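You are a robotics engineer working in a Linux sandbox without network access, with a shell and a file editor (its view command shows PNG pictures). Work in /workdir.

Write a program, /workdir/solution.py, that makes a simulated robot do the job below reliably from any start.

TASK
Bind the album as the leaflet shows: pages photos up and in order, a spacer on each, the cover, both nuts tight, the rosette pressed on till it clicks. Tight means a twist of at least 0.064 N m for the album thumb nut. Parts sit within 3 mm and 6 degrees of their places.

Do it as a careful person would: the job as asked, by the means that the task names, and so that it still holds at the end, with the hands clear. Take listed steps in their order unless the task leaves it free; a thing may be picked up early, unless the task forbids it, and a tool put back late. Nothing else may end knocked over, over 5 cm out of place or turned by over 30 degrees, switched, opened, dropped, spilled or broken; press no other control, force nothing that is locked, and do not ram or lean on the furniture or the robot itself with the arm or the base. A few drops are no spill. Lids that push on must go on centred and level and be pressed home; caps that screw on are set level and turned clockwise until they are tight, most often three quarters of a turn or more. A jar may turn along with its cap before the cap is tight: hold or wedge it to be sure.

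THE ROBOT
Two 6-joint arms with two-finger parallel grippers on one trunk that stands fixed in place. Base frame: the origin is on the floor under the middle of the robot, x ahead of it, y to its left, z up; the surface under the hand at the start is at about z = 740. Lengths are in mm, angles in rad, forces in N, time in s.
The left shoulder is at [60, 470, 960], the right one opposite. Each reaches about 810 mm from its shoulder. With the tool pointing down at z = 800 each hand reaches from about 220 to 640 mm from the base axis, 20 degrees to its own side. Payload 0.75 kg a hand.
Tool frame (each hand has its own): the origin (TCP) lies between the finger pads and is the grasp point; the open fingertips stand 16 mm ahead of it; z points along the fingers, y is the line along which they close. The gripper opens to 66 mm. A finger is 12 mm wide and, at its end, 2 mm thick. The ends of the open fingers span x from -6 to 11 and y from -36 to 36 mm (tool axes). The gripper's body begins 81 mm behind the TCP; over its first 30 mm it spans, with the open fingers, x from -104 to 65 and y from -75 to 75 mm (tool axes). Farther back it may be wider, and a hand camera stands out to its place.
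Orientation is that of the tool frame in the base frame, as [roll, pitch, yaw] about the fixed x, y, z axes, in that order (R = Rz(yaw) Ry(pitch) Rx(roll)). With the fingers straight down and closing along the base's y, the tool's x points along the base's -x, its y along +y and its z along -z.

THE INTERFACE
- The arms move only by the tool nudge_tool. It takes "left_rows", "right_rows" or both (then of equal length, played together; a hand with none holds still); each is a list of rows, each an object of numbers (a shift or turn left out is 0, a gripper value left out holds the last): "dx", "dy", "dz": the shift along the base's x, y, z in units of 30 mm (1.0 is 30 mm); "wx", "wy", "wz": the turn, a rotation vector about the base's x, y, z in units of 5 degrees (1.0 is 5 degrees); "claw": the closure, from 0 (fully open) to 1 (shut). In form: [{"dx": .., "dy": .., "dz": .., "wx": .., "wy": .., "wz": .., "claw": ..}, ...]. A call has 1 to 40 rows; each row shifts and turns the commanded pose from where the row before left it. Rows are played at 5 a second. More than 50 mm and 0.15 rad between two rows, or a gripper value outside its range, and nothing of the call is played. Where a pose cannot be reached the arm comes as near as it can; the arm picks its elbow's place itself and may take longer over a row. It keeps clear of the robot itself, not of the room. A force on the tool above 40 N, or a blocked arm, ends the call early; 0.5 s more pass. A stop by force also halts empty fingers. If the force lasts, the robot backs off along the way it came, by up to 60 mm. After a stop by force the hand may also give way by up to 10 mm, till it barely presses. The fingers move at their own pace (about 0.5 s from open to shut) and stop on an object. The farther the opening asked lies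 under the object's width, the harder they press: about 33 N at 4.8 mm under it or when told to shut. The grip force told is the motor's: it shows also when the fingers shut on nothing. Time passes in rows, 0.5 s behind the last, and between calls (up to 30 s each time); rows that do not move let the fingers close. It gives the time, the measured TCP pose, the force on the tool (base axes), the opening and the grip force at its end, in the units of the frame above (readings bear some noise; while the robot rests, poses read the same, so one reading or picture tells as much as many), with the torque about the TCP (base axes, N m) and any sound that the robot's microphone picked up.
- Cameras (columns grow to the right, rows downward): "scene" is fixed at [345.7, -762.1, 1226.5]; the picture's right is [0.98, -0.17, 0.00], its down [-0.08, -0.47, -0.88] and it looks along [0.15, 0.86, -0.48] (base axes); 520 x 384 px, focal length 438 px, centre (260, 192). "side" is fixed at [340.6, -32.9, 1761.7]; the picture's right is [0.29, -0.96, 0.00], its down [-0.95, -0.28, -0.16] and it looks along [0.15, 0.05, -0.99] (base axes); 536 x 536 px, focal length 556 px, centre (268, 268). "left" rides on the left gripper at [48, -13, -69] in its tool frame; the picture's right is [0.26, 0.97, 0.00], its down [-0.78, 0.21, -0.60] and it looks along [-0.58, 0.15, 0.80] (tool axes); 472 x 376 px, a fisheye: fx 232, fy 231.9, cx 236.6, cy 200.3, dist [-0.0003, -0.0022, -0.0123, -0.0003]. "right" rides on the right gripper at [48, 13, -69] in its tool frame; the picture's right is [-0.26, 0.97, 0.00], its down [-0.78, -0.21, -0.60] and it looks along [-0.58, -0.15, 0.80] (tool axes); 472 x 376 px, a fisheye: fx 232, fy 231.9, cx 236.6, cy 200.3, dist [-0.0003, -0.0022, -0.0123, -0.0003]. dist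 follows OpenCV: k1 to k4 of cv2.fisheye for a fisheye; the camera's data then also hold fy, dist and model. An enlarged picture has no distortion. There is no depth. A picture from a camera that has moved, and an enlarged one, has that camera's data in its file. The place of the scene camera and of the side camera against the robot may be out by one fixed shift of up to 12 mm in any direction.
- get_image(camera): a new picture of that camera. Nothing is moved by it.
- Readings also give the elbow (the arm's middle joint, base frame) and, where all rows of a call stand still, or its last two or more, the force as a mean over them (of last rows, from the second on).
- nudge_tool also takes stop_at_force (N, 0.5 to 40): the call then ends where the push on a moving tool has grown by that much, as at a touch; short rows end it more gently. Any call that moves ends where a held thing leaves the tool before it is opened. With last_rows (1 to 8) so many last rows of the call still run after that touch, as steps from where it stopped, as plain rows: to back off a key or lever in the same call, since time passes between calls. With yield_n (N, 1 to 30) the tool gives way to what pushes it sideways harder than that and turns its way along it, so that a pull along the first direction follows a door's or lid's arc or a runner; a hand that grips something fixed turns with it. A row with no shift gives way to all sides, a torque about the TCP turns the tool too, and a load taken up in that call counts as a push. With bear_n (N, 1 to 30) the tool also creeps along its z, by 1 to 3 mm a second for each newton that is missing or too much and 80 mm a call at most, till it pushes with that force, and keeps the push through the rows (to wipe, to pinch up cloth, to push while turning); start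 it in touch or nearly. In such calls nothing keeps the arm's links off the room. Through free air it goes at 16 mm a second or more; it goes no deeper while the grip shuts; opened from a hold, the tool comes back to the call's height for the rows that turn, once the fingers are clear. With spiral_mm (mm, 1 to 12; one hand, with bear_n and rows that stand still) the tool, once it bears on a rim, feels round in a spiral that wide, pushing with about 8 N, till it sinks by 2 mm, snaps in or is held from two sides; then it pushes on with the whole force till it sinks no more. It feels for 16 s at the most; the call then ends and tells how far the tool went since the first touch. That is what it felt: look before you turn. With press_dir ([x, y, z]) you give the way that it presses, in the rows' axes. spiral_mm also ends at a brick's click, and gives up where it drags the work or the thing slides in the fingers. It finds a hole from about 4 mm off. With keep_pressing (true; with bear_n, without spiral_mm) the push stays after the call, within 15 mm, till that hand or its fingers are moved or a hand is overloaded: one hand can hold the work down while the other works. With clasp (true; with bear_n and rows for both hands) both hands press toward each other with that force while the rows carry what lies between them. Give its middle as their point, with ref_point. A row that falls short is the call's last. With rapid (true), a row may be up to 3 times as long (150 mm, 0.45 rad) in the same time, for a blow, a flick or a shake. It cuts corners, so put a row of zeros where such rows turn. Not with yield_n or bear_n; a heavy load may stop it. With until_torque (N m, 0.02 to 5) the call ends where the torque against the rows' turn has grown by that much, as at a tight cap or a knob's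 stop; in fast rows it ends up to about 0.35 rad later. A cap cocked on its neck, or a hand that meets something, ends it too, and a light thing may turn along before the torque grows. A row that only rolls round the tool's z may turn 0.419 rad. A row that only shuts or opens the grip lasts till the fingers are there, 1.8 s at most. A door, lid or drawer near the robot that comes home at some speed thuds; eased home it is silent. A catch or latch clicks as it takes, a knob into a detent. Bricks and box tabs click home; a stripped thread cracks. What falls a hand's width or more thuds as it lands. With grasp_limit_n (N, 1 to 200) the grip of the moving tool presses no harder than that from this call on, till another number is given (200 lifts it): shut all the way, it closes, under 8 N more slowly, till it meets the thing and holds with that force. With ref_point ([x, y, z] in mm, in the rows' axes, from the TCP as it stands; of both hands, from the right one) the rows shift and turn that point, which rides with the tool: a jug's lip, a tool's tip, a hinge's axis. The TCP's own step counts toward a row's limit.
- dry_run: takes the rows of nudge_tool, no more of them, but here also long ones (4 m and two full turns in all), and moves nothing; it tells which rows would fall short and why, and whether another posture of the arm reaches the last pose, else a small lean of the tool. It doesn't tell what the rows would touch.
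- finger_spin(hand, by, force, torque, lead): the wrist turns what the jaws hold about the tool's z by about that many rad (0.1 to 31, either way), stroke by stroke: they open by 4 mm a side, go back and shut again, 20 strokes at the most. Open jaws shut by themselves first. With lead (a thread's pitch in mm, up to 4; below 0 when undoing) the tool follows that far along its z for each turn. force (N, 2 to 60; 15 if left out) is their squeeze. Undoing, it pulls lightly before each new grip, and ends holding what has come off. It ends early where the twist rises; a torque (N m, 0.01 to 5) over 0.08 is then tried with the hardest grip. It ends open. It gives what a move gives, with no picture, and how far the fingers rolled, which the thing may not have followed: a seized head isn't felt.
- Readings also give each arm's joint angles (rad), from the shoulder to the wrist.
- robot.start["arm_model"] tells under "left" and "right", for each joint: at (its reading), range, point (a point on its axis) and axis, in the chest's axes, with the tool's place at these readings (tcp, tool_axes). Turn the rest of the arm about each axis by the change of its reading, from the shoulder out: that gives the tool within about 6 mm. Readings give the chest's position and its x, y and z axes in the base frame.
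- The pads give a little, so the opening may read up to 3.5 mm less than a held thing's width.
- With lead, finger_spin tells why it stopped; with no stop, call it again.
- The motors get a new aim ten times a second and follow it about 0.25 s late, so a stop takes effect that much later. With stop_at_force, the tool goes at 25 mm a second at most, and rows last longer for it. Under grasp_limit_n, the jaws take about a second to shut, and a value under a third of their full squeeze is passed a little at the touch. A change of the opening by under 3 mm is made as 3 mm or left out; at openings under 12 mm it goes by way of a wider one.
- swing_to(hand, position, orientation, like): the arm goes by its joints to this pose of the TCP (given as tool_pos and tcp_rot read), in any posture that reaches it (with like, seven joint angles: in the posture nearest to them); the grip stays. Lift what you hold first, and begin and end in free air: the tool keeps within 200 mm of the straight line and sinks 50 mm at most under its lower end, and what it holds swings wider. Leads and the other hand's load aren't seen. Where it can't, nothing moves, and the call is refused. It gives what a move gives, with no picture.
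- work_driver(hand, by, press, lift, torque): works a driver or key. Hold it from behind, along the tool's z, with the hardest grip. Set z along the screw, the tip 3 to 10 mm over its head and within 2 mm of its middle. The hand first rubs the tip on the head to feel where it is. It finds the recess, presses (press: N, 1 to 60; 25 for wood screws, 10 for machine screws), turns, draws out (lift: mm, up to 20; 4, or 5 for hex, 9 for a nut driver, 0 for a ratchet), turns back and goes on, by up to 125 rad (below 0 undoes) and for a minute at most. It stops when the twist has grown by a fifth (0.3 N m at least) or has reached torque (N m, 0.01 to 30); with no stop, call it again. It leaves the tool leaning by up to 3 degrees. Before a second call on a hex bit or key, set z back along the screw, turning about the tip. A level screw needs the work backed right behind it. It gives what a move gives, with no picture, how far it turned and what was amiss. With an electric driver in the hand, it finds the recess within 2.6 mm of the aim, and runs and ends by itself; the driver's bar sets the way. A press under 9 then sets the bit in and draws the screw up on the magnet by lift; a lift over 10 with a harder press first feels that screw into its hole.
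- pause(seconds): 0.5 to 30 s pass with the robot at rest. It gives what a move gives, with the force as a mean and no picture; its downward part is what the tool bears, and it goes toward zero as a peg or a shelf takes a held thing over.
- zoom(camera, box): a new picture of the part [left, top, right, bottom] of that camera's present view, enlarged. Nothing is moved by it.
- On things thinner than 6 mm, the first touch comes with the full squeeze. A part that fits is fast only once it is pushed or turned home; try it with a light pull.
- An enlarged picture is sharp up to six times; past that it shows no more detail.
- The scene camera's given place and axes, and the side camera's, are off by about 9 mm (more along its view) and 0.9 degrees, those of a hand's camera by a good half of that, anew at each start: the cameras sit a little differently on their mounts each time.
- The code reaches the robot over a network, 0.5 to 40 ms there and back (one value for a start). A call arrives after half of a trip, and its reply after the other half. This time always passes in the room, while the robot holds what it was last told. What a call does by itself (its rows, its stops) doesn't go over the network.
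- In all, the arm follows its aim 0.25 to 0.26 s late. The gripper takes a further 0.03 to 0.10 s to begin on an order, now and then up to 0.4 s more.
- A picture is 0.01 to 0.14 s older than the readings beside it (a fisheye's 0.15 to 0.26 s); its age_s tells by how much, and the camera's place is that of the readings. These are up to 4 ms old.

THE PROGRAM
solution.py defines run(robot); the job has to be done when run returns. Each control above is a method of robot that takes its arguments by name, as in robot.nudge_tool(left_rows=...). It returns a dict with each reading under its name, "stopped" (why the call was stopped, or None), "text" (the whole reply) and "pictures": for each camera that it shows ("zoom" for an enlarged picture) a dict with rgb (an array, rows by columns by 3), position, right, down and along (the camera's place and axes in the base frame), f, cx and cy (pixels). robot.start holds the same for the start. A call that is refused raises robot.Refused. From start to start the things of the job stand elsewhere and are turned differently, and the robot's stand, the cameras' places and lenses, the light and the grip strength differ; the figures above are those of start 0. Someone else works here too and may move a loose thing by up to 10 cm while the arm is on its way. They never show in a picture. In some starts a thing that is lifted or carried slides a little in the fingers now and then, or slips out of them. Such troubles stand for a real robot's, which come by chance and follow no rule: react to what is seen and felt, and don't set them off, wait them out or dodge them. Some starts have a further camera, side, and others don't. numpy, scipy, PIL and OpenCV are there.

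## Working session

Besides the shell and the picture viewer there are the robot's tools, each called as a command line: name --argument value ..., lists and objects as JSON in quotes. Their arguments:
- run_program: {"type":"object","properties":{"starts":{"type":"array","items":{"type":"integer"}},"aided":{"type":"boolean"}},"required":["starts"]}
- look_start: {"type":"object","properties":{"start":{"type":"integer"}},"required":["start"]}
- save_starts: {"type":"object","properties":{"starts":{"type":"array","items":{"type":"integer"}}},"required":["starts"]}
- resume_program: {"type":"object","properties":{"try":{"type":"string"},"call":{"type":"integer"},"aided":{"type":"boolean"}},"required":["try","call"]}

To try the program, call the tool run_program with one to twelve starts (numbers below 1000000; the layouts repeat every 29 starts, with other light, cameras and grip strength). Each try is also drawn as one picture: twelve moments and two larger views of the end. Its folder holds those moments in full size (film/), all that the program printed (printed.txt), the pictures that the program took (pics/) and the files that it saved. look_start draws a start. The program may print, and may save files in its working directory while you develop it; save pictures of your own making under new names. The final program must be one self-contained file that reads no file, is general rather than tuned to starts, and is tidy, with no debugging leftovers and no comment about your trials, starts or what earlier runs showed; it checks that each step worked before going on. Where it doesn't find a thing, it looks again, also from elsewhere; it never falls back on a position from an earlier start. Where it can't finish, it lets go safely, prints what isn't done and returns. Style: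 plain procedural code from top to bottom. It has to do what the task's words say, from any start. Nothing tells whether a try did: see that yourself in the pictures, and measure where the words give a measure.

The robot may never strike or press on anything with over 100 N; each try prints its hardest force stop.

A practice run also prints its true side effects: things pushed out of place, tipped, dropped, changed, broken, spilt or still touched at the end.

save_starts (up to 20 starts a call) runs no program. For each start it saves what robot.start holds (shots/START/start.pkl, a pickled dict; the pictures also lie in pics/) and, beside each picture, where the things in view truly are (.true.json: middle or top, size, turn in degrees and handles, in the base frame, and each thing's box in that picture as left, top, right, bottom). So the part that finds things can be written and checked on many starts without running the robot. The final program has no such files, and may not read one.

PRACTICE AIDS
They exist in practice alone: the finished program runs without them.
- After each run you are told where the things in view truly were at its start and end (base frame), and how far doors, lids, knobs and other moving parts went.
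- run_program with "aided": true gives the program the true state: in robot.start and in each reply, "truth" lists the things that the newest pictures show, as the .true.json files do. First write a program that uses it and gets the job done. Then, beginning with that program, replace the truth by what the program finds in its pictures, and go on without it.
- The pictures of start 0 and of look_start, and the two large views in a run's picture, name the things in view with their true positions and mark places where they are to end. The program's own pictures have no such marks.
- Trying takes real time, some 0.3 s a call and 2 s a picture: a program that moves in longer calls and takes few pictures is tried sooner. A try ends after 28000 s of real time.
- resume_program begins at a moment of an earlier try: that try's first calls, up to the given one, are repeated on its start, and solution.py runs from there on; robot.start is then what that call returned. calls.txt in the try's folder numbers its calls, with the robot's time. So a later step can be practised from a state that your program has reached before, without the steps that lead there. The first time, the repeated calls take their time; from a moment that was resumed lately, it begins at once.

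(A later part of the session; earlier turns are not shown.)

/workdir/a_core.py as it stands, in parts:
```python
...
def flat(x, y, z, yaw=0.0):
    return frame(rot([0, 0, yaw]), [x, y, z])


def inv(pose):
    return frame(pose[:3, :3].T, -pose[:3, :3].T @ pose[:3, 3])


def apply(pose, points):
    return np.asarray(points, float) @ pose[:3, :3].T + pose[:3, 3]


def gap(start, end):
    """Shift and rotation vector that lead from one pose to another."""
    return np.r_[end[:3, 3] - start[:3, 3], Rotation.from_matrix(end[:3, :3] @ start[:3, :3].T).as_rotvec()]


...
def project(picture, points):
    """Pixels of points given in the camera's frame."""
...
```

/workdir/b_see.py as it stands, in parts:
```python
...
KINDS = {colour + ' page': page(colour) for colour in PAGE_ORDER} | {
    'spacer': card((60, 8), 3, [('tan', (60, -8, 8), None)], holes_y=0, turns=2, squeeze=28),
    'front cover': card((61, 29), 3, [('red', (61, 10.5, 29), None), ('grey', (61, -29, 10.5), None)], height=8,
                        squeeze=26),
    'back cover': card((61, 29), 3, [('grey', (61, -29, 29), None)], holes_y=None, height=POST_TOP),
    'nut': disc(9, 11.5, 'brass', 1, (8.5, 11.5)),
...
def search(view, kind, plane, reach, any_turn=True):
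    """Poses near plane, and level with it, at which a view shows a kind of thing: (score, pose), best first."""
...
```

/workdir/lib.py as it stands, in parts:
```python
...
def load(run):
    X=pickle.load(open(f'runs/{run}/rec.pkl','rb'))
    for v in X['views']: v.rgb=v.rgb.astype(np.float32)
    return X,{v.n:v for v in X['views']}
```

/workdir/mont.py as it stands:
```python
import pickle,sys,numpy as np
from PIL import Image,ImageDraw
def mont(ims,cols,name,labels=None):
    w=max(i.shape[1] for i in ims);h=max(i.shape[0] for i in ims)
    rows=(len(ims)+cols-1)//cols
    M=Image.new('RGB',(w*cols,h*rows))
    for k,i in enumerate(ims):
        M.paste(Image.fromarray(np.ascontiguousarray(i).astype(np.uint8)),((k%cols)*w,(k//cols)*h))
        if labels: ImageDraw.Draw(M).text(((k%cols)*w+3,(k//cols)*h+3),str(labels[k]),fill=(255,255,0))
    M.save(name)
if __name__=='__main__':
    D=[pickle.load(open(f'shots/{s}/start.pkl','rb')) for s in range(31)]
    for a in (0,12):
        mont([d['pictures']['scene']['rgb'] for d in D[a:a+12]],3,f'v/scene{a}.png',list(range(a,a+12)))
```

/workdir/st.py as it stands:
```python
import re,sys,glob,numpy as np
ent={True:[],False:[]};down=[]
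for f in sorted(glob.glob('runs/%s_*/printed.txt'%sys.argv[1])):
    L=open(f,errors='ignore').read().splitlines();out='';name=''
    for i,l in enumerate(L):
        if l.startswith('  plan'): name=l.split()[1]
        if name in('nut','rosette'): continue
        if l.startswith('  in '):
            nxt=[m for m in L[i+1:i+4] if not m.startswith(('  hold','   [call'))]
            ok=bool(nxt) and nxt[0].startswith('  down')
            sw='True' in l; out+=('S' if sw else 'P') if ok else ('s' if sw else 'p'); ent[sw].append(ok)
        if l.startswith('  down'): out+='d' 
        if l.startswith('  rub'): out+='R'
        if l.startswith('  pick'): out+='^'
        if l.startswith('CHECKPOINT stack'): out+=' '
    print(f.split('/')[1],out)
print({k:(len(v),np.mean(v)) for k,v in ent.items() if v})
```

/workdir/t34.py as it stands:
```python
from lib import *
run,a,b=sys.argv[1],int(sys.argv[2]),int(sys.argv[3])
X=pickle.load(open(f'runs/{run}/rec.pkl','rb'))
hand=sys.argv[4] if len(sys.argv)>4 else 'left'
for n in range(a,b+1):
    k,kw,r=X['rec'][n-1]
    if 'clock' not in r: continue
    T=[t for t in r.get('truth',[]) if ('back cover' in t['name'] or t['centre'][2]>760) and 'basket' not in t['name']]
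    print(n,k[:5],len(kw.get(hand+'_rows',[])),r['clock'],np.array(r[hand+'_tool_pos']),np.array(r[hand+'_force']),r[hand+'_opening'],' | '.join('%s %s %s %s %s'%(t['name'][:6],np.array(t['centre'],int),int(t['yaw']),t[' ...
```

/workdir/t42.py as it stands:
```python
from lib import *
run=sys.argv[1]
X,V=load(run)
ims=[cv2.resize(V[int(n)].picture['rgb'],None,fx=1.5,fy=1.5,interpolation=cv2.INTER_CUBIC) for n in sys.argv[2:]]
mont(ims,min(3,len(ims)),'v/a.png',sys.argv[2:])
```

```bash
cd /workdir && head -30 runs/033_start3/printed.txt | cut -c1-200; python3 - <<'E'
from lib import *
X,V=load('033_start3')
print([n for n in V if n>500])
for t in X['start']['truth']: print(t['name'],t['centre'])
print([n for n in V if n<60])
E
python3 t34.py 033_start3 505 520 | cut -c1-200
```

```text
mount right [-5.96  2.43  9.54 -0.   -0.01  0.01] 81 92 0.06814237515068258
board right 573 0.15944526092893815 [-551.68    5.09 -746.21    0.      0.     -0.04   -0.      0.     -0.      0.     -0.      0.      0.98   -0.     14.53]
  locate right 417 0.85 0.16 [ 1.3  4.1 -0.5 -6.6  4.9  1.1]
rim [2.07 3.45 6.01]
mount left [ 4.81 -3.78 -7.17  0.    0.01  0.  ] 92 92 0.0727752235294655
board left 647 0.23301263322873922 [-553.62   -6.99 -745.67    0.     -0.      0.02    0.     -0.01   -0.     -0.01    0.     -0.      1.02    0.     14.45]
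  locate left 394 0.82 0.17 [-1.7 -3.2 -3.7  8.1 -9.3  1. ]
rim [1.42 3.77 7.89]
  locate left 223 0.82 0.2 [ 6.3  2.3  1.  -6.5 -3.8 -1.6]
  found red page 0.75 0.98 [ 71.9 245.7   8.2] -0.0 False
  found cream page 0.57 1.0 [-81.4 156.9  10.5] -0.0 False
  found green page 0.88 1.0 [-81.5 334.4  10. ] 0.0 False
  found pink page 0.55 1.0 [ 71.9 156.5   9.7] 0.0 False
  found blue page 0.9 1.0 [-82.1 245.9  11.6] 0.0 False
  found back cover 0.83 0.89 [-54.3   2.3   0.1] -1.0 False
  found spacer 0.92 0.99 [ -80.3 -342.8    6.8] 0.0 False
  found spacer 0.81 0.99 [ -80.4 -197.5    7.9] -0.0 False
  found spacer 0.81 0.98 [ -80.1 -294.5    6.8] 0.0 False
  found spacer 0.81 1.0 [ -78.8 -149.8    7.1] -1.0 False
  found spacer 0.69 0.98 [ -80.3 -246.1    7.1] 0.0 False
  found front cover 0.55 0.54 [  53.6 -153.7    6.8] -0.0 False
  found rosette 0.55 0.46 [  29.7 -134.3   -2.3] 0.0 False
  found rosette 0.45 0.27 [  92.  -133.4   -0.3] 0.0 False
  found front cover 0.81 0.99 [  76.1 -154.2    4.6] 0.0 False
  found nut 0.7 0.75 [  37.4 -347.     0.3] 0.0 False
  found rosette 0.48 0.98 [ 131.6 -247.     2.8] -0.0 False
  found nut 0.93 1.0 [  37.8 -346.9    0. ] -0.0 False
  found nut 0.49 0.32 [-152.6  375.8   -0.4] 0.0 False
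  found nut 0.44 0.9 [-93.9 236.9   7.2] 0.0 False
  sight back cover 0.99 [-0.6 -2.3 -0.6  3.7 -1.9 18.8]
[513, 517, 520, 524, 527, 530, 533, 538, 541, 544, 547, 550, 555, 560, 566, 570, 573, 577, 580, 585, 588, 591, 594, 597, 602, 607, 613, 617, 620, 624, 627, 632, 635, 638, 641, 644, 649, 654, 660, 664, 667, 671, 674, 679, 682, 685, 688, 691, 696, 701, 707, 711, 714, 718, 721, 726, 729, 732, 735, 738, 743, 748, 754, 758, 761, 765, 768, 773, 776, 779, 782, 785, 790, 795, 801, 805, 808]
red album page [635.0, 245.0, 755.0]
spacer strip [480.0, -150.0, 754.0]
cream album page [480.0, 155.0, 755.0]
spacer strip [480.0, -198.0, 754.0]
green album page [480.0, 335.0, 755.0]
spacer strip [480.0, -246.0, 754.0]
pink album page [635.0, 155.0, 755.0]
spacer strip [480.0, -294.0, 754.0]
blue album page [480.0, 245.0, 755.0]
spacer strip [480.0, -342.0, 754.0]
album front cover [635.0, -155.0, 757.0]
album thumb nut [598.0, -347.0, 752.0]
album thumb nut [332.0, -427.0, 746.0]
red rosette [698.0, -246.0, 752.0]
album back cover [505.0, 0.0, 765.0]
brown project board [560.0, 0.0, 746.0]
[6, 18, 25, 28, 33, 36, 39, 42, 45, 50, 55]
505 nudge 0 1202.7 [306.9 272.9 873.7] [-0.7 -0.7  1. ] 65.8 green  [495   0 761] -90 0 [759 764] | spacer [495  20 762] -90 0 [761 764] | pink a [495   0 766] -90 0 [764 769] | spacer [495  20 767] -
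506 nudge 0 1203.8 [306.9 272.9 873.7] [-0.2 -0.2  0.7] 65.8 green  [495   0 761] -90 0 [759 764] | spacer [495  20 762] -90 0 [761 764] | pink a [495   0 766] -90 0 [764 769] | spacer [495  20 767] -
507 nudge 0 1212.8 [306.9 272.9 873.7] [-0.5  1.  -0.5] 65.8 green  [495   0 761] -90 0 [759 764] | spacer [495  20 762] -90 0 [761 764] | pink a [495   0 766] -90 0 [764 769] | spacer [495  20 767] -
508 nudge 0 1221.3 [306.9 272.9 873.7] [-0.1  0.3 -0.2] 65.8 green  [495   0 761] -90 0 [759 764] | spacer [495  20 762] -90 0 [761 764] | pink a [495   0 766] -90 0 [764 769] | spacer [495  20 767] -
509 nudge 0 1222.2 [306.9 272.9 873.7] [ 0.1 -0.2 -0.8] 65.8 green  [495   0 761] -90 0 [759 764] | spacer [495  20 762] -90 0 [761 764] | pink a [495   0 766] -90 0 [764 769] | spacer [495  20 767] -
510 swing 0 1222.9 [306.9 272.9 873.7] [ 0.   0.3 -0.9] 65.8 green  [495   0 761] -90 0 [759 764] | spacer [495  20 762] -90 0 [761 764] | pink a [495   0 766] -90 0 [764 769] | spacer [495  20 767] -
511 nudge 17 1226.8 [459.8 237.3 786.5] [ 1.7 -1.2 -0.8] 65.8 green  [495   0 761] -90 0 [759 764] | spacer [495  20 762] -90 0 [761 764] | pink a [495   0 766] -90 0 [764 769] | spacer [495  20 767] 
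512 swing 0 1227.5 [459.9 237.3 786.5] [ 1.7 -0.9 -0.9] 65.8 green  [495   0 761] -90 0 [759 764] | spacer [495  20 762] -90 0 [761 764] | pink a [495   0 766] -90 0 [764 769] | spacer [495  20 767] -
514 nudge 2 1228.6 [459.8 237.4 786.6] [ 1.8 -0.5 -1.4] 65.8 green  [495   0 761] -90 0 [759 764] | spacer [495  20 762] -90 0 [761 764] | pink a [495   0 766] -90 0 [764 769] | spacer [495  20 767] -
515 nudge 16 1232.3 [458.5 236.1 846.1] [-0.9  0.7 -2. ] 65.8 green  [495   0 761] -90 0 [759 764] | spacer [495  20 762] -90 0 [761 764] | pink a [495   0 766] -90 0 [764 769] | spacer [495  20 767] 
516 swing 0 1233.0 [458.6 236.  846.2] [-1.2  0.7 -2. ] 65.8 green  [495   0 761] -90 0 [759 764] | spacer [495  20 762] -90 0 [761 764] | pink a [495   0 766] -90 0 [764 769] | spacer [495  20 767] -
518 nudge 16 1239.0 [528.6  19.9 817.8] [-1.1  1.2 -0.8] 65.8 green  [495   0 761] -90 0 [759 764] | spacer [495  20 762] -90 0 [761 764] | pink a [495   0 766] -90 0 [764 769] | spacer [495  20 767] 
519 swing 0 1239.7 [528.6  19.8 817.8] [-1.5  1.4 -0.9] 65.8 green  [495   0 761] -90 0 [759 764] | spacer [495  20 762] -90 0 [761 764] | pink a [495   0 766] -90 0 [764 769] | spacer [495  20 767] -
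```

```bash
cd /workdir && python3 t42.py 033_start3 33 36 39 42 45 50; python3 - <<'E'
from lib import *
X,V=load('033_start3')
for n in (25,28,33,36,39,42,45,50,55):
    v=V[n]; p=apply(v.board,[-228,-427,5]); print(n,v.arm,v.locked,v.tip[:3,3],project(v.picture,p)*1.5,[(round(s,2),q[:2,3].round()) for s,q in search(v,KINDS['nut'],flat(*inv(v.board)[:2,3],0),330)][:4])
E
```

```text
25 left True [-177.13  260.26  162.24] [16872.23  5766.61] [(np.float32(0.46), array([-90., 237.])), (np.float32(0.41), array([-62., 327.])), (np.float32(0.38), array([-90., 147.]))]
28 left True [-14.84 236.52 159.36] [15571.57  8733.49] [(np.float32(0.41), array([ 37., 147.])), (np.float32(0.32), array([ 37., 237.]))]
33 right True [-170.82  -55.06  162.13] [17648.48 -1614.19] [(np.float32(0.39), array([-91., 147.]))]
36 right True [-174.21 -293.67  158.26] [582.54 321.56] [(np.float32(0.7), array([  36., -346.]))]
39 right True [ -15.89 -282.27  157.16] [592.48 474.02] [(np.float32(0.93), array([  37., -347.])), (np.float32(0.37), array([ 157., -381.]))]
42 right True [-274.13 -124.24  158.  ] [15716.3  -7867.72] [(np.float32(0.32), array([-122.,  140.]))]
45 right True [-254.68 -341.31  160.55] [481.45 153.84] []
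50 left True [-256.05  118.42  161.42] [694.66 328.98] [(np.float32(0.49), array([-154.,  377.])), (np.float32(0.46), array([-64., 135.])), (np.float32(0.45), array([-92., 235.])), (np.float32(0.45), array([-132.,  173.]))]
55 right True [-52.91 -62.86 158.05] [17514.96  3173.61] [(np.float32(0.43), array([  37., -344.])), (np.float32(0.39), array([ 37., 148.]))]
```

View /workdir/v/a.png

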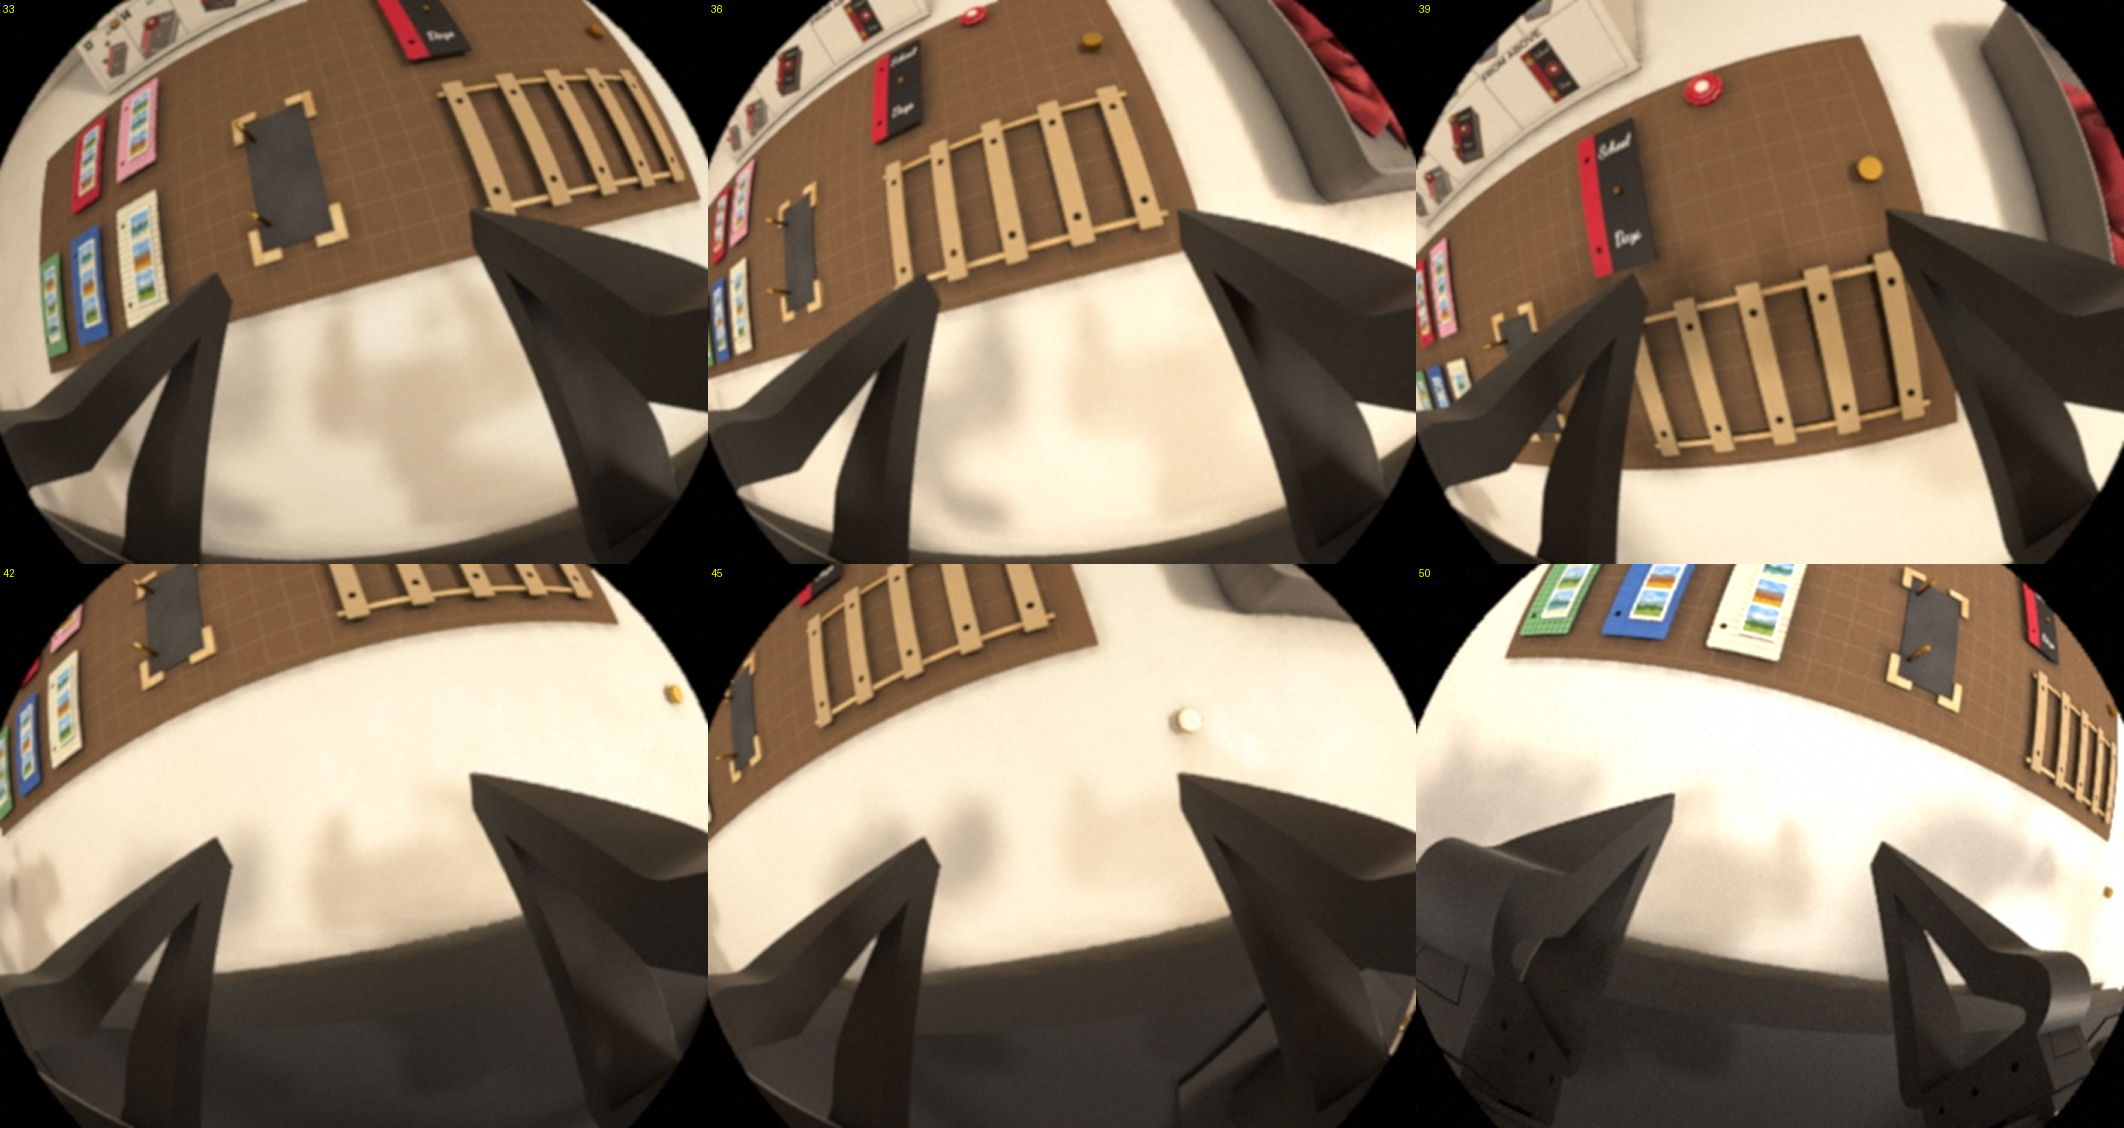

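```bash
cd /workdir && for s in 13; do awk '/CHECKPOINT stack_up front cover/{f=1} f' runs/033_start$s/printed.txt | sed 's/\[call [0-9]* nudge_tool\] stopped in row/STOP/; s/; the commanded pose is now the measured one//; s/(left hand)//; s/(right hand)//' | cut -c1-200 | awk 'NR<12 || NR>48' | head -75; done
```

```text
CHECKPOINT stack_up front cover call 317 real 1227
  plan nut 4.7 right (36, 0, 0) 15.0 None
  sight nut 1.0 [ 0.5 -0.1 -1.   4.7 -3.8 -0. ]
  pick nut [ 0.6 -0.9  0.2 -8.3  2.7 -4.8] [ 0.6 -0.9 -0.1 -8.6  3.  -4.8] 17.2
  hold 1.0 [-0.3  0.  -0.1 -0.9  2.4 -0. ] 17.2
  post 0.94 [-0.4 -0.6  0. ] 18
  above [ 0.1 -1.5  4.4 -2.8  2.9 -2.3]
  hold 1.0 [-0.   0.  -0.1  0.   2.2 -0. ] 17.2
  hold 1.0 [ 0.  -0.  -0.1  1.1  0.9 -0. ] 17.2
  in False [ 0.9  0.7 -1.6  2.7 -4.8 -5.1]
  started [-0.79  1.71 -3.13] [545 -30 788] -90 0 | [505 -50 765] -90 0 |
   shut [ 2. -1.  1.] 17.2  turn 52.0 -0.06 1052.9 [543 -28 784] 110 0 | [502 -47 765] -90 0 |
   shut [ 2. -1.  1.] 17.0  turn 52.0 0.02 1062.4 [542 -28 784] 60 0 | [502 -48 765] -91 0 |
   shut [ 1. -1.  1.] 17.0  turn 52.0 -0.02 1069.9 [542 -27 784] 2 1 | [502 -47 765] -90 1 |
   shut [ 2. -1.  1.] 17.0   STOP 14 : the torque grew by the amount asked
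  turn 50.0 0.07 1080.6 [542 -28 783] -46 0 | [502 -48 765] -91 0 |
  nut 0.98 [ 0.  -0.4 -0.2 -0.3  0.2 -0. ] 28.8 5.26 [542 -28 783] -46 0 | [502 -48 765] -91 0 |
   shut [ 2. -1.  1.] 17.0  feel [-0.08 -0.06 -0.01  0.13  0.19  0.01 -0.01 -0.  ] [542 -28 783] -46 0 | [502 -47 765] -91 0 |
  turn 50.0 0.18 1097.8 [542 -28 783] -46 0 | [502 -47 765] -91 0 |
   shut [ 1. -1.  1.] 17.0  turn 50.0 0.17 1104.8 [542 -28 783] -46 0 | [502 -47 765] -91 0 |
   shut [ 1. -1.  1.] 17.0   STOP 14 : the torque grew by the amount asked
  turn 50.0 0.06 1115.3 [542 -28 783] -46 0 | [501 -47 765] -91 0 |
  nut 0.92 [-0.4  0.  -0.2 -0.2 -0.2 -0. ] 28.6 5.68 [542 -28 783] -46 0 | [501 -47 765] -90 0 |
   shut [ 1. -1.  1.] 17.0  feel [-0.15 -0.02 -0.03  0.03  0.14  0.02 -0.01  0.01] [542 -28 783] -46 0 | [502 -47 765] -91 0 |
  turn 51.0 0.14 1132.5 [542 -28 783] -46 0 | [502 -47 765] -91 0 |
  nut 1.0 [ 0.4 -0.  -0.2  0.7  0.5 -0. ] 29.0 5.82 [542 -28 783] -46 0 | [502 -47 765] -91 0 |
   shut [ 2. -1.  1.] 17.0   STOP 14 : the torque grew by the amount asked
  turn 50.0 0.07 1144.4 [542 -28 783] -46 0 | [502 -47 765] -91 0 |
  nut 1.0 [ 0.   0.  -0.2  0.4 -0.3 -0. ] 28.9 5.96 [542 -28 783] -46 0 | [502 -47 765] -91 0 |
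   shut [ 2. -1.  1.] 17.0  feel [-0.16 -0.01  0.07  0.01  0.07  0.07 -0.03  0.03] [542 -27 783] -46 0 | [502 -47 765] -91 0 |
  turn 50.0 0.21 1161.4 [542 -27 783] -46 0 | [502 -47 765] -91 0 |
   shut [ 2. -1.  1.] 17.0  turn 50.0 0.14 1171.7 [542 -27 783] -46 0 | [501 -47 765] -91 0 |
   shut [ 2. -1.  1.] 17.0   STOP 14 : the torque grew by the amount asked
  turn 49.0 0.04 1180.7 [542 -27 783] -46 0 | [501 -47 765] -91 0 |
  nut 1.0 [-0.   0.1 -0.2  0.1  0.1 -0. ] 29.0 6.38 [542 -27 783] -46 0 | [501 -47 765] -91 0 |
   shut [ 2. -1.  1.] 17.0  feel [-0.04 -0.07 -0.07  0.05  0.08  0.11 -0.01 -0.02] [542 -27 783] -46 0 | [501 -47 765] -91 0 |
  turn 50.0 0.13 1197.7 [542 -27 783] -46 0 | [501 -47 765] -91 0 |
   shut [ 1. -1.  0.] 17.0  feel [-0.11 -0.05 -0.03  0.12  0.07  0.14 -0.    0.04] [541 -27 783] -46 0 | [501 -47 765] -91 0 |
  turn 50.0 0.08 1212.7 [541 -27 783] -46 0 | [501 -47 765] -91 0 |
   shut [ 2. -1.  1.] 17.0  feel [-0.11 -0.06  0.09  0.07  0.13  0.   -0.    0.05] [541 -27 783] -46 0 | [501 -47 765] -91 0 |
  turn 50.0 0.1 1227.7 [541 -27 783] -46 0 | [501 -47 765] -91 0 |
   shut [ 2. -0.  1.] 17.0  feel [-0.03 -0.08 -0.05  0.04  0.15  0.08  0.14  0.05] [541 -27 783] -46 0 | [501 -47 765] -91 0 |
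  turn 51.0 0.12 1242.7 [541 -27 783] -46 0 | [501 -47 765] -91 0 |
  nut 1.0 [ 0.2  0.1 -0.2  0.4  0.5 -0. ] 28.9 6.94 [541 -27 783] -46 0 | [501 -47 765] -91 0 |
   shut [ 2. -1.  1.] 17.0  feel [-0.11 -0.05 -0.02  0.02  0.14  0.07  0.13  0.05] [541 -27 783] -46 0 | [501 -47 765] -91 0 |
  turn 50.0 0.17 1260.3 [541 -27 783] -46 0 | [501 -47 765] -91 0 |
   shut [ 1. -1.  1.] 17.0  feel [-0.15 -0.06 -0.06  0.01  0.1   0.04  0.09  0.01] [541 -27 783] -46 0 | [501 -47 765] -91 0 |
  turn 50.0 0.21 1275.5 [541 -27 783] -46 0 | [501 -47 765] -91 0 |
   shut [ 2. -1.  1.] 17.0  feel [-0.07 -0.07 -0.04  0.02  0.09  0.08 -0.02  0.04] [541 -27 783] -46 0 | [501 -46 765] -90 0 |
  turn 50.0 0.13 1291.3 [541 -27 783] -46 0 | [501 -47 765] -91 0 |
   shut [ 2. -0.  1.] 17.0  feel [-0.14 -0.04 -0.01  0.04  0.15 -0.01  0.09  0.19] [541 -27 783] -46 0 | [501 -46 765] -91 0 |
  turn 50.0 0.15 1306.3 [541 -27 783] -46 0 | [501 -46 765] -91 0 |
   shut [ 1. -0.  1.] 17.0  feel [-0.18 -0.03  0.    0.02  0.09  0.2   0.04 -0.01] [541 -27 783] -46 0 | [501 -46 765] -91 0 |
  turn 51.0 0.13 1321.3 [541 -27 783] -46 0 | [501 -46 765] -91 0 |
   shut [ 1. -0.  1.] 17.0  feel [-0.08 -0.04 -0.06  0.02  0.08  0.02 -0.   -0.  ] [541 -27 783] -46 0 | [500 -46 765] -91 0 |
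  turn 51.0 0.08 1336.5 [541 -27 783] -46 0 | [500 -46 765] -91 0 |
   shut [2. 0. 2.] 17.0  feel [-0.06 -0.02 -0.08 -0.04  0.04  0.06 -0.    0.01] [541 -27 783] -46 0 | [500 -46 765] -91 0 |
  turn 50.0 0.17 1351.7 [540 -27 783] -46 0 | [500 -46 765] -91 0 |
   shut [ 2. -0.  1.] 17.0  feel [-0.08 -0.09 -0.02  0.14  0.15  0.06  0.05  0.11] [541 -27 783] -46 0 | [500 -46 765] -91 0 |
  turn 51.0 0.09 1367.1 [541 -27 783] -46 0 | [500 -46 765] -91 0 |
  nut 1.0 [-0.   0.  -0.2  0.5  0.7 -0. ] 28.8 8.06 [541 -27 783] -46 0 | [500 -46 765] -91 0 |
   shut [ 2. -1.  1.] 17.0  feel [-0.13 -0.03 -0.05  0.03  0.03  0.1   0.16  0.08] [540 -26 783] -46 0 | [500 -46 765] -91 0 |
  turn 50.0 0.12 1384.6 [540 -26 783] -46 0 | [500 -46 765] -91 0 |
   shut [ 2. -1.  1.] 17.0  feel [-0.04 -0.05 -0.04 -0.01  0.14  0.07  0.03 -0.01] [540 -26 783] -46 0 | [500 -46 765] -91 0 |
  turn 51.0 0.13 1399.7 [540 -26 783] -46 0 | [500 -46 765] -91 0 |
   shut [ 1. -2.  0.] 17.0  feel [-0.11 -0.01 -0.1  -0.01  0.11  0.07  0.17  0.01] [540 -26 783] -46 0 | [500 -46 765] -91 0 |
  turn 50.0 0.14 1414.6 [540 -26 783] -46 0 | [500 -46 765] -91 0 |
   shut [ 1. -1.  1.] 17.0  feel [-0.09 -0.03 -0.06  0.05  0.1   0.08  0.1   0.03] [540 -26 783] -46 0 | [500 -46 765] -91 0 |
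  turn 50.0 0.11 1429.7 [540 -26 783] -46 0 | [500 -46 765] -91 0 |
   shut [ 2. -0.  0.] 17.0  feel [-0.13 -0.07 -0.    0.08  0.09  0.1   0.08  0.03] [540 -26 783] -46 0 | [500 -46 765] -91 0 |
  turn 50.0 0.2 1445.1 [540 -26 783] -46 0 | [500 -46 765] -91 0 |
   shut [ 2. -1.  0.] 17.0  feel [-0.1  -0.1  -0.01  0.07  0.11  0.04  0.02  0.04] [540 -26 783] -46 0 | [500 -46 765] -91 0 |
  turn 51.0 0.08 1460.2 [540 -26 783] -46 0 | [500 -46 765] -91 0 |
   shut [ 1.  0. -0.] 17.0  feel [-0.07 -0.04 -0.08  0.06  0.08  0.09  0.2   0.17] [540 -26 783] -46 0 | [499 -46 765] -91 0 |
  turn 51.0 0.09 1475.1 [540 -26 783] -46 0 | [500 -46 765] -91 0 |
```

```bash
cd /workdir && for s in 1 11 27 6; do echo == $s; grep -a -B3 -A1 "  feel" runs/033_start$s/printed.txt | sed 's/\[call [0-9]* nudge_tool\] stopped in row/STOP/; s/; the commanded pose is now the measured one//; s/(left hand)//; s/(right hand)//; s/the torque grew by the amount asked/TQ/' | cut -c1-170 | head -48; done
```

```text
== 1
   shut [ 0.  1. -2.] 16.8   STOP 4 : TQ
  turn 4.0 -0.07 1187.0 [544  72 784] 8 1 | [504  51 765] -90 1 |
  nut 1.0 [-0.2  0.2 -0.2  0.3  0.5 -0. ] 29.1 5.9 [544  71 783] 8 0 | [504  51 765] -90 0 |
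   shut [-1.  0. -3.] 16.8  feel [0.04 0.12 0.1  0.21 0.14 0.12 0.2 ] [544  70 783] 4 0 | [504  50 765] -90 0 |
CHECKPOINT screw_on nut call 478 real 2707
--
   shut [-0. -2. -4.] 16.8   STOP 11 : TQ
  turn 38.0 0.0 1508.1 [543  71 783] 4 0 | [463  71 785] -94 0 | [503  51 765] -90 0 |
  nut 1.0 [-0.  -0.1 -0.2  0.2  0.  -0. ] 30.0 4.33 [543  71 783] 4 0 | [463  71 785] -94 0 | [503  51 765] -90 0 |
   shut [ 1. -1. -3.] 17.2  feel [-0.02  0.01 -0.   -0.12 -0.06  0.05 -0.01 -0.06] [543  72 783] 4 0 | [463  72 785] -117 0 | [503  52 765] -90 0 |
  turn 39.0 -0.07 1523.9 [544  72 783] 4 0 | [464  72 785] -132 0 | [503  52 765] -90 0 |
--
   shut [ 0. -2. -4.] 16.8   STOP 11 : TQ
  turn 39.0 -0.03 1606.1 [543  71 784] 4 0 | [463  71 784] 147 0 | [503  51 765] -90 0 |
  nut 1.0 [ 0.   0.1 -0.2  1.   0.1 -0. ] 29.2 5.62 [543  71 783] 4 0 | [463  71 784] 147 0 | [503  51 765] -90 0 |
   shut [ 1. -2. -4.] 17.2  feel [-0.04 -0.05 -0.05 -0.01 -0.05  0.03  0.01  0.01] [543  71 783] 4 0 | [463  72 784] 124 0 | [503  52 765] -90 0 |
  turn 39.0 0.04 1622.0 [543  71 783] 4 0 | [463  72 783] 110 0 | [503  52 765] -90 0 |
--
   shut [ 1. -2. -4.] 16.8   STOP 4 : TQ
  turn 5.0 0.02 1657.5 [543  72 783] 4 1 | [463  72 783] 90 1 | [503  52 765] -91 1 |
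  nut 1.0 [ 0.5 -0.4 -0.2 -0.1 -0.1 -0. ] 29.0 6.16 [544  71 783] 4 0 | [464  72 783] 90 0 | [504  51 765] -90 0 |
   shut [-1. -1. -4.] 16.8  feel [-0.    0.05  0.19  0.14  0.09  0.06  0.09  0.01] [543  71 783] 4 0 | [463  72 783] 90 0 | [503  52 765] -91 0 |
  turn 38.0 0.1 1672.6 [543  71 783] 4 0 | [463  72 783] 90 0 | [503  51 765] -90 0 |
--
   shut [-1. -1. -4.] 16.8   STOP 4 : TQ
  turn 6.0 0.06 1684.2 [543  72 783] 4 0 | [463  72 783] 90 0 | [503  52 765] -91 0 |
  nut 1.0 [-0.5  0.4 -0.2  0.3 -0.  -0. ] 29.1 6.39 [543  71 783] 4 0 | [463  72 783] 90 0 | [503  52 765] -90 0 |
   shut [-0. -1. -4.] 16.8  feel [-0.02  0.06  0.25  0.05  0.08  0.09  0.01  0.11] [543  71 783] 4 0 | [463  72 783] 90 0 | [503  52 765] -91 0 |
  turn 38.0 0.17 1698.6 [543  72 783] 4 1 | [463  72 783] 90 1 | [503  52 765] -91 1 |
   shut [-0. -1. -4.] 16.8  turn 37.0 0.15 1707.4 [543  71 783] 4 0 | [463  72 783] 90 0 | [503  52 765] -91 0 |
   shut [-0. -2. -4.] 16.8  feel [-0.01  0.11  0.17  0.1   0.08  0.1   0.01 -0.  ] [544  71 783] 4 0 | [464  72 783] 90 0 | [504  52 765] -91 0 |
  turn 38.0 0.15 1721.2 [544  71 783] 4 0 | [464  72 783] 90 0 | [504  52 765] -91 0 |
  nut 1.0 [ 0.5 -0.  -0.2  0.6  0.6 -0. ] 28.5 6.7 [544  71 783] 4 0 | [464  72 783] 90 0 | [504  52 765] -91 0 |
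   shut [ 1. -2. -4.] 16.8  feel [0.03 0.14 0.15 0.06 0.04 0.02 0.06 0.04] [543  71 783] 4 0 | [463  72 783] 90 0 | [503  52 765] -91 0 |
   STOP 4 : TQ
  turn 32.0 -0.09 1737.3 [543  72 783] 4 1 | [463  73 783] 90 1 | [503  52 765] -91 1 |
  nut 1.0 [-0.5  0.1 -0.2 -0.1  0.5 -0. ] 28.8 6.79 [543  72 783] 4 0 | [463  72 783] 90 0 | [503  52 765] -90 0 |
   shut [ 0. -2. -4.] 16.8  feel [0.01 0.06 0.13 0.15 0.11 0.07 0.18 0.03] [543  72 783] 4 0 | [463  72 783] 90 0 | [503  52 765] -91 0 |
CHECKPOINT screw_on nut call 722 real 6830
== 11
   shut [ 1.  1. -2.] 16.8   STOP 5 : TQ
  turn 8.0 -0.02 1166.1 [541 122 785] -116 1 | [501 102 766] -90 1 |
  nut 0.9 [ 0.9 -0.3 -0.2  0.8  1.  -0. ] 28.4 5.85 [541 123 783] -116 0 | [501 102 765] -90 0 |
   shut [-0.  0. -1.] 17.1  feel [0.09 0.19 0.19 0.21 0.12 0.13 0.11 0.08] [541 122 783] -117 0 | [501 102 765] -90 0 |
CHECKPOINT screw_on nut call 457 real 2719
--
   shut [-0. -0. -4.] 16.8   STOP 23 : TQ
  turn 89.0 -0.0 1538.3 [542 122 783] -116 0 | [462 122 783] -8 0 | [502 102 765] -90 0 |
  nut 1.0 [ 0.1  0.2 -0.2 -0.3  0.4 -0. ] 29.4 5.77 [542 122 783] -116 0 | [462 122 783] -7 0 | [501 102 765] -90 0 |
   shut [-0. -0. -1.] 16.8  feel [0.15 0.15 0.14 0.13 0.14 0.08 0.08 0.05] [541 122 783] -117 0 | [461 122 783] -9 0 | [501 102 765] -90 0 |
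CHECKPOINT screw_on nut call 556 real 4113
== 27
   shut [-0.  0. -1.] 16.8  turn 59.0 0.02 1472.9 [545  70 783] -108 0 | [504  50 765] -90 0 |
   shut [-1. -1. -2.] 16.8  turn 60.0 0.09 1482.4 [544  70 783] -108 0 | [504  50 765] -90 0 |
   shut [-1.  1. -1.] 17.1  turn 59.0 0.06 1492.3 [544  70 783] -108 0 | [504  50 765] -90 0 |
   shut [-1.  0. -1.] 17.1  feel [0.16 0.26 0.22 0.22 0.16 0.04 0.04 0.08] [544  71 784] -107 1 | [504  51 765] -90 1 |
CHECKPOINT screw_on nut call 592 real 3298
--
   shut [ 0. -2.  0.] 17.1   STOP 8 : TQ
  turn 17.0 -0.04 1893.5 [544  72 784] -107 2 | [464  72 785] -122 2 | [504  52 767] -90 2 |
  nut 0.95 [-0.7  0.2 -0.2  0.5 -0.4 -0. ] 29.2 6.05 [544  71 783] -107 0 | [464  71 783] -122 0 | [504  51 765] -90 0 |
   shut [ 1. -1.  0.] 17.1  feel [0.03 0.09 0.07 0.11 0.23 0.2  0.18 0.21] [544  70 783] -107 0 | [464  71 783] -122 0 | [504  51 765] -90 0 |
CHECKPOINT screw_on nut call 699 real 4667
== 6
   shut [-1.  1. -3.] 17.1   STOP 4 : TQ
  turn 5.0 0.03 1143.1 [544  71 787] 95 1 | [505  50 767] -90 1 |
  nut 0.92 [-0.4  0.7 -0.3  0.4  0.2 -0. ] 30.0 4.39 [545  70 785] 95 0 | [505  50 765] -90 0 |
   shut [-1.  1. -2.] 17.1  feel [-0.07  0.02  0.08  0.07  0.03 -0.07 -0.07  0.02] [545  70 784] 71 0 | [505  50 765] -90 0 |
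CHECKPOINT screw_on nut call 472 real 2206
--
   shut [ 1. -1. -2.] 17.1   STOP 4 : TQ
  turn 4.0 0.05 1632.7 [543  71 785] 71 1 | [463  72 783] 1 1 | [503  51 765] -90 1 |
  nut 1.0 [ 0.3  0.1 -0.2  1.   0.6 -0. ] 29.3 6.36 [543  71 785] 71 0 | [463  71 783] 1 0 | [503  51 765] -90 0 |
   shut [ 0. -1. -4.] 17.1  feel [ 0.04  0.1   0.15  0.1   0.11  0.03  0.03 -0.01] [543  71 785] 71 0 | [463  71 783] 1 0 | [503  51 765] -91 0 |
CHECKPOINT screw_on nut call 659 real 4349
```

```bash
cd /workdir && cat > t43.py <<'E'
import re,glob,numpy as np,sys
np.set_printoptions(precision=2,suppress=True,linewidth=220)
for f in sorted(glob.glob('runs/%s_*/printed.txt'%sys.argv[1])):
    txt=open(f,errors='ignore').read()
    for part in txt.split('  started')[1:]:
        part=part.split('CHECKPOINT')[0]
        T=[];H=[];stop=False
        for l in part.splitlines():
            m=re.search(r'turn (-?[\d.]+) (-?[\d.]+) ([\d.]+) (.*)',l)
            if m:
                nuts=re.findall(r'\[ *(\d+) +(-?\d+) +(\d+)\] (-?\d+) (\d+)',m[4])[:-1]
                T.append((float(m[1]),float(m[2]),[int(n[3]) for n in nuts]))
            m=re.match(r'  nut [\d.]+ \[.*?\] ([\d.]+) ([\d.]+)',l)
            if m: H.append((float(m[2]),float(m[1])))
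        mv=[True]+[max([abs((a-b+180)%360-180) for a,b in zip(x[2],y[2])]+[0])>0.5*y[0] for x,y in zip(T,T[1:])]
        tw=np.array([t[1] for t in T]);mv=np.array(mv);an=np.array([t[0] for t in T])
        full=an>0.8*np.median(an)
        lo=tw[mv&full]
        print(f.split('/')[1],len(T),'deg',np.median(an),'loose thirds',np.array([p.mean() for p in np.array_split(lo,3)]),'sd %.3f max %.2f'%(lo.std(),lo.max()),'tight',tw[~mv&full][:12])
        print('     ',' '.join('%.1f:%.1f'%h for h in H))
E
python3 t43.py 033; python3 - <<'E'
import pickle
X=pickle.load(open('/workdir/runs/033_start13/rec.pkl','rb'))
for n in (440,441,442,443): 
    k,kw,r=X['rec'][n-1]; print(k,{a:(len(b) if isinstance(b,list) else b) for a,b in kw.items()}); print(r['text'][:900] if n==441 else '')
E
```

```text
033_start1 36 deg 61.0 loose thirds [-0.07 -0.04 -0.03] sd 0.042 max 0.06 tight []
      0.0:33.9 1.4:32.8 2.7:32.0 4.0:30.8 5.4:29.7 5.9:29.1
033_start1 65 deg 39.0 loose thirds [ 0.   -0.04 -0.01] sd 0.054 max 0.15 tight [ 0.16  0.22  0.14  0.1   0.2   0.17  0.15  0.15 -0.09]
      0.0:33.5 0.9:32.9 1.7:32.2 2.6:31.4 3.5:30.7 4.3:30.0 5.2:29.1 5.6:29.2 6.0:28.7 6.2:29.0 6.4:29.1 6.7:28.5 6.8:28.8
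033_start11 28 deg 78.0 loose thirds [-0.07 -0.04 -0.07] sd 0.040 max 0.06 tight []
      0.0:33.8 1.7:32.2 3.4:31.0 5.2:29.5 5.8:28.4
033_start11 23 deg 90.0 loose thirds [-0.05 -0.04 -0.01] sd 0.050 max 0.11 tight []
      0.0:34.1 2.0:32.4 4.0:30.8 5.8:29.4
033_start13 77 deg 51.0 loose thirds [-0.05 -0.03  0.01] sd 0.052 max 0.07 tight [0.18 0.17 0.06 0.14 0.07 0.21 0.14 0.04 0.13 0.08 0.1  0.12]
      0.0:33.6 1.2:32.6 2.4:32.2 3.5:30.2 4.7:29.9 5.3:28.8 5.7:28.6 5.8:29.0 6.0:28.9 6.4:29.0 6.9:28.9 8.1:28.8 9.2:29.0 10.3:29.2
033_start27 39 deg 60.0 loose thirds [-0.06 -0.08 -0.05] sd 0.045 max 0.07 tight [0.1  0.02 0.09 0.06]
      0.0:34.6 1.3:33.2 2.7:32.2 4.0:31.2 5.3:30.1
033_start27 25 deg 90.0 loose thirds [-0.07 -0.04 -0.02] sd 0.056 max 0.10 tight [0.01]
      0.0:34.9 2.0:33.3 4.0:31.8 6.0:30.1 6.0:29.2
033_start3 62 deg 36.0 loose thirds [-0.04 -0.05 -0.07] sd 0.054 max 0.17 tight []
      0.0:34.4 0.7:33.9 1.4:33.2 2.2:32.6 3.0:32.1 3.8:31.4 4.6:30.7 5.4:29.9 6.0:30.5
033_start6 27 deg 61.0 loose thirds [-0.1 -0.1 -0.1] sd 0.043 max 0.00 tight []
      0.0:33.9 1.4:32.8 2.7:31.7 4.0:30.6 4.4:30.0
033_start6 63 deg 36.0 loose thirds [-0.06 -0.06 -0.05] sd 0.038 max 0.02 tight [0.19 0.25 0.22 0.19 0.2  0.2  0.22]
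      0.0:33.7 0.8:33.3 1.6:32.6 2.4:31.8 3.3:31.2 4.1:30.5 5.0:29.7 5.8:29.3 6.4:29.3
swing_to {'hand': 'right', 'position': 3, 'like': 7, 'orientation': 3}

get_image {'camera': 'right'}
taken
nudge_tool {'right_rows': 14, 'yield_n': 30, 'grasp_limit_n': 200}

nudge_tool {'right_rows': 3, 'yield_n': 30}
```

```bash
cd /workdir && cat > t44.py <<'E'
from lib import *
import glob
rows=[]
for d in sorted(glob.glob('runs/%s_*'%sys.argv[1])):
    run=d.split('/')[1]
    X,V=load(run)
    for n,v in V.items():
        for name,g,a,r in v.fits:
            if a==(1,(0.01,0.02)):
                g0=g[0]; e=gap(g0,r[0])
                tr=X['rec'][n-2][2].get('truth',[])
                top=[(t['name'][:6],t['foot_top_z'],t['tilt']) for t in tr if abs(t['centre'][0]-[u for u in tr if 'back cover' in u['name']][0]['centre'][0])<15 and abs(t['centre'][1]-[u for u in tr if 'back cover' in u['name']][0]['centre'][1])<40 and 'board' not in t['name'] and 'back' not in t['name']] if any('back cover' in u['name'] for u in tr) else []
                top=max(top,key=lambda t:t[1][1]+(0 if 'spacer' in t[0] else -1)) if top else None
                if abs(e[2])>1.8 or np.linalg.norm(e[:2])>2.5 or r[1]<0.8: print(run,n,v.arm,name,g0[2,3],round(r[1],2),(e*K).round(1),top)
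                rows.append((run,n,name,g0,v))
    del X
import copy
for r in rows: r[4].rgb=r[4].rgb.astype(np.float16); r[4].fits=None
pickle.dump(rows,open('seats.pkl','wb'));print(len(rows))
E
python3 t44.py 033
```

```text
033_start1 297 left blue page 23.0 1.0 [-3.1  2.3  4.4  5.5 -0.3 -8.1] ('blue a', [769.0, 774.0], 0)
033_start11 284 left blue page 23.0 1.0 [-3.4  3.3  5.1  6.9 -2.9  3.6] ('blue a', [769.0, 774.0], 0)
033_start13 257 left blue page 23.0 1.0 [-2.9  2.8  4.8  5.   7.2 -7.8] ('blue a', [769.0, 774.0], 0)
033_start13 288 right spacer 25.0 1.0 [-4.5 -4.5 10.   3.  67.1 37.2] ('spacer', [771.0, 774.0], 0)
033_start16 186 right red page 3.0 0.97 [  3.1   1.    2.5  -1.7 -11.8  22.3] ('album ', [752.0, 766.0], 6)
033_start16 200 right red page 3.0 0.91 [  4.3  -4.6  16.4 -10.7 212.1 106.6] ('album ', [749.0, 769.0], 11)
033_start16 270 left cream page 8.0 0.92 [ -6.2   5.4  20.7 -12.1  38.1 -26.4] ('cream ', [758.0, 773.0], 10)
033_start16 280 left cream page 8.0 0.95 [ -6.    5.3  20.6 -13.5  33.  -19.5] ('cream ', [758.0, 773.0], 10)
033_start16 290 left cream page 8.0 0.91 [ -6.5   5.9  20.4 -13.2  32.7 -20.2] ('cream ', [758.0, 773.0], 10)
033_start16 300 left cream page 8.0 0.91 [ -6.    5.8  20.4 -12.1  34.7 -21.3] ('cream ', [758.0, 773.0], 10)
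033_start16 379 left green page 13.0 0.99 [ -2.6   0.5  14.4  -6.1 -45.4  32.9] ('green ', [760.0, 780.0], 15)
033_start16 388 left green page 13.0 0.91 [  2.9  -0.1   0.5  -7.  -19.4  15.8] ('green ', [760.0, 780.0], 15)
033_start16 410 right spacer 15.0 0.96 [ 2.5  0.5  0.1 -0.4 -0.4  2.7] ('green ', [760.0, 779.0], 15)
033_start16 438 left pink page 18.0 0.97 [ -3.3   3.6  17.2 -14.4  14.3  -6.5] ('pink a', [775.0, 783.0], 3)
033_start16 447 left pink page 18.0 0.84 [ -1.9   3.1   9.2  -3.9 -67.8  29.1] ('pink a', [765.0, 784.0], 14)
033_start16 456 left pink page 18.0 0.86 [ -1.2   2.9   9.1  -4.2 -47.6  30.2] ('pink a', [765.0, 784.0], 14)
033_start16 465 left pink page 18.0 0.9 [ -2.    2.7   8.5  -5.2 -65.8  46.3] ('pink a', [765.0, 784.0], 14)
033_start27 346 left blue page 23.0 0.99 [-4.8  4.   5.3  5.1 -4.  -0.4] ('blue a', [769.0, 774.0], 0)
033_start27 355 left blue page 23.0 0.97 [-4.1  4.1  5.5  5.9 -1.7  2.1] ('blue a', [769.0, 774.0], 0)
033_start27 364 left blue page 23.0 0.99 [-4.5  4.1  5.3  5.7 -1.6  1.5] ('blue a', [769.0, 774.0], 0)
033_start27 373 left blue page 23.0 1.0 [-4.1  2.7  5.1  5.9  3.5 -2.6] ('blue a', [769.0, 774.0], 0)
033_start27 397 left blue page 23.0 1.0 [-3.9  3.4  5.1  6.1  0.4 -1. ] ('blue a', [769.0, 774.0], 0)
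033_start27 462 right front cover 28.0 0.96 [-2.  -0.8  2.   0.6  2.1  0.3] ('album ', [773.0, 782.0], 0)
033_start3 241 right spacer 20.0 0.96 [-3.5 -4.7  7.5  4.4 65.8 28. ] ('spacer', [766.0, 769.0], 0)
033_start3 250 right spacer 20.0 0.96 [-3.4 -4.8  7.5  3.9 64.5 29.9] ('spacer', [766.0, 769.0], 0)
033_start6 302 left blue page 23.0 0.96 [-3.9  3.5  4.8  5.4  0.1  6.8] ('blue a', [769.0, 774.0], 0)
101
```

```bash
cd /workdir && python3 st.py 033; python3 - <<'E'
from lib import *
R=pickle.load(open('seats.pkl','rb'))
S=[r for r in R if r[0]=='033_start27']
print([(r[1],r[2]) for r in S])
ims=[cv2.resize(S[i][4].picture['rgb'],None,fx=1.5,fy=1.5,interpolation=cv2.INTER_CUBIC) for i in (0,1,5,8,-2,-1)]
mont(ims,3,'v/a.png',[str(S[i][1]) for i in (0,1,5,8,-2,-1)])
E
grep -an "plan spacer" runs/033_start27/printed.txt
```

```text
033_start1 ^Pd ^^Sd ^Pd ^^pPd ^pSd ^^Sd ^Pd ^^Sd ^SdR ^^Sd ^Sd 
033_start11 ^Sd ^Pd ^pSd ^^Sd ^Pd ^^Sd ^Sd ^^Sd ^pSdR ^^Sd ^^Sd 
033_start13 ^Pd ^Sd ^Sd ^pSd ^Sd ^Sd ^Sd ^Pd ^PdR ^SdR ^Sd 
033_start16 ^PdddRRR^ssspspp^SdRR ^^Pd ^SddRRR^Pd ^^Pd ^PdR ^Pd ^PdddRRR^^^^^spps^
033_start27 ^Pd ^^pppsspp^pSd ^Pd ^^Pd ^Pd ^^Sd ^Sd ^^Sd ^PdRRR^SdR ^^Sd ^Sd 
033_start3 ^Pd ^Sd ^sd ^Pd ^Sd ^Sd ^Sd ^PdRR ^Sd ^Sd ^pSd 
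033_start6 ^Pd ^^Sd ^Sd ^^Sd ^^Sd ^^Pd ^Sd ^^Sd ^SdR ^^Sd ^Pd 
033_start8 ^Sd ^Pd ^^^sssppss^ppsppss^pppppss^pspsppp^pssspsp
{True: (74, np.float64(0.6621621621621622)), False: (64, np.float64(0.4375))}
[(65, 'red page'), (162, 'spacer'), (182, 'cream page'), (216, 'spacer'), (236, 'green page'), (271, 'spacer'), (292, 'pink page'), (327, 'spacer'), (346, 'blue page'), (355, 'blue page'), (364, 'blue page'), (373, 'blue page'), (397, 'blue page'), (406, 'blue page'), (440, 'spacer'), (462, 'front cover')]
39:  plan spacer 6.0 right (31, 0, 0) -0.0 (array([-125.,  -62.,    0.]), np.float64(0.0))
43:  plan spacer 0.0 left (31, 0, 0) 0.0 None
82:  plan spacer 0.0 left (31, 0, 0) -0.0 None
115:  plan spacer 6.0 right (31, 0, 0) -0.0 (array([-125.,  -71.,    0.]), np.float64(0.0))
119:  plan spacer 0.0 left (31, 0, 0) 0.0 None
147:  plan spacer 6.0 right (31, 0, 0) 0.0 (array([-125.,  -72.,    0.]), np.float64(0.0))
151:  plan spacer 0.0 left (31, 0, 0) 0.0 None
179:  plan spacer 6.0 right (31, 0, 0) 0.0 (array([-125.,  -71.,    0.]), np.float64(0.0))
183:  plan spacer 0.0 left (31, 0, 0) 0.0 None
238:  plan spacer 6.3 right (36, 0, 0) 0.0 (array([-125.,  -72.,    0.]), np.float64(0.0))
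242:  plan spacer 0.0 left (31, 0, 0) 0.0 None
```

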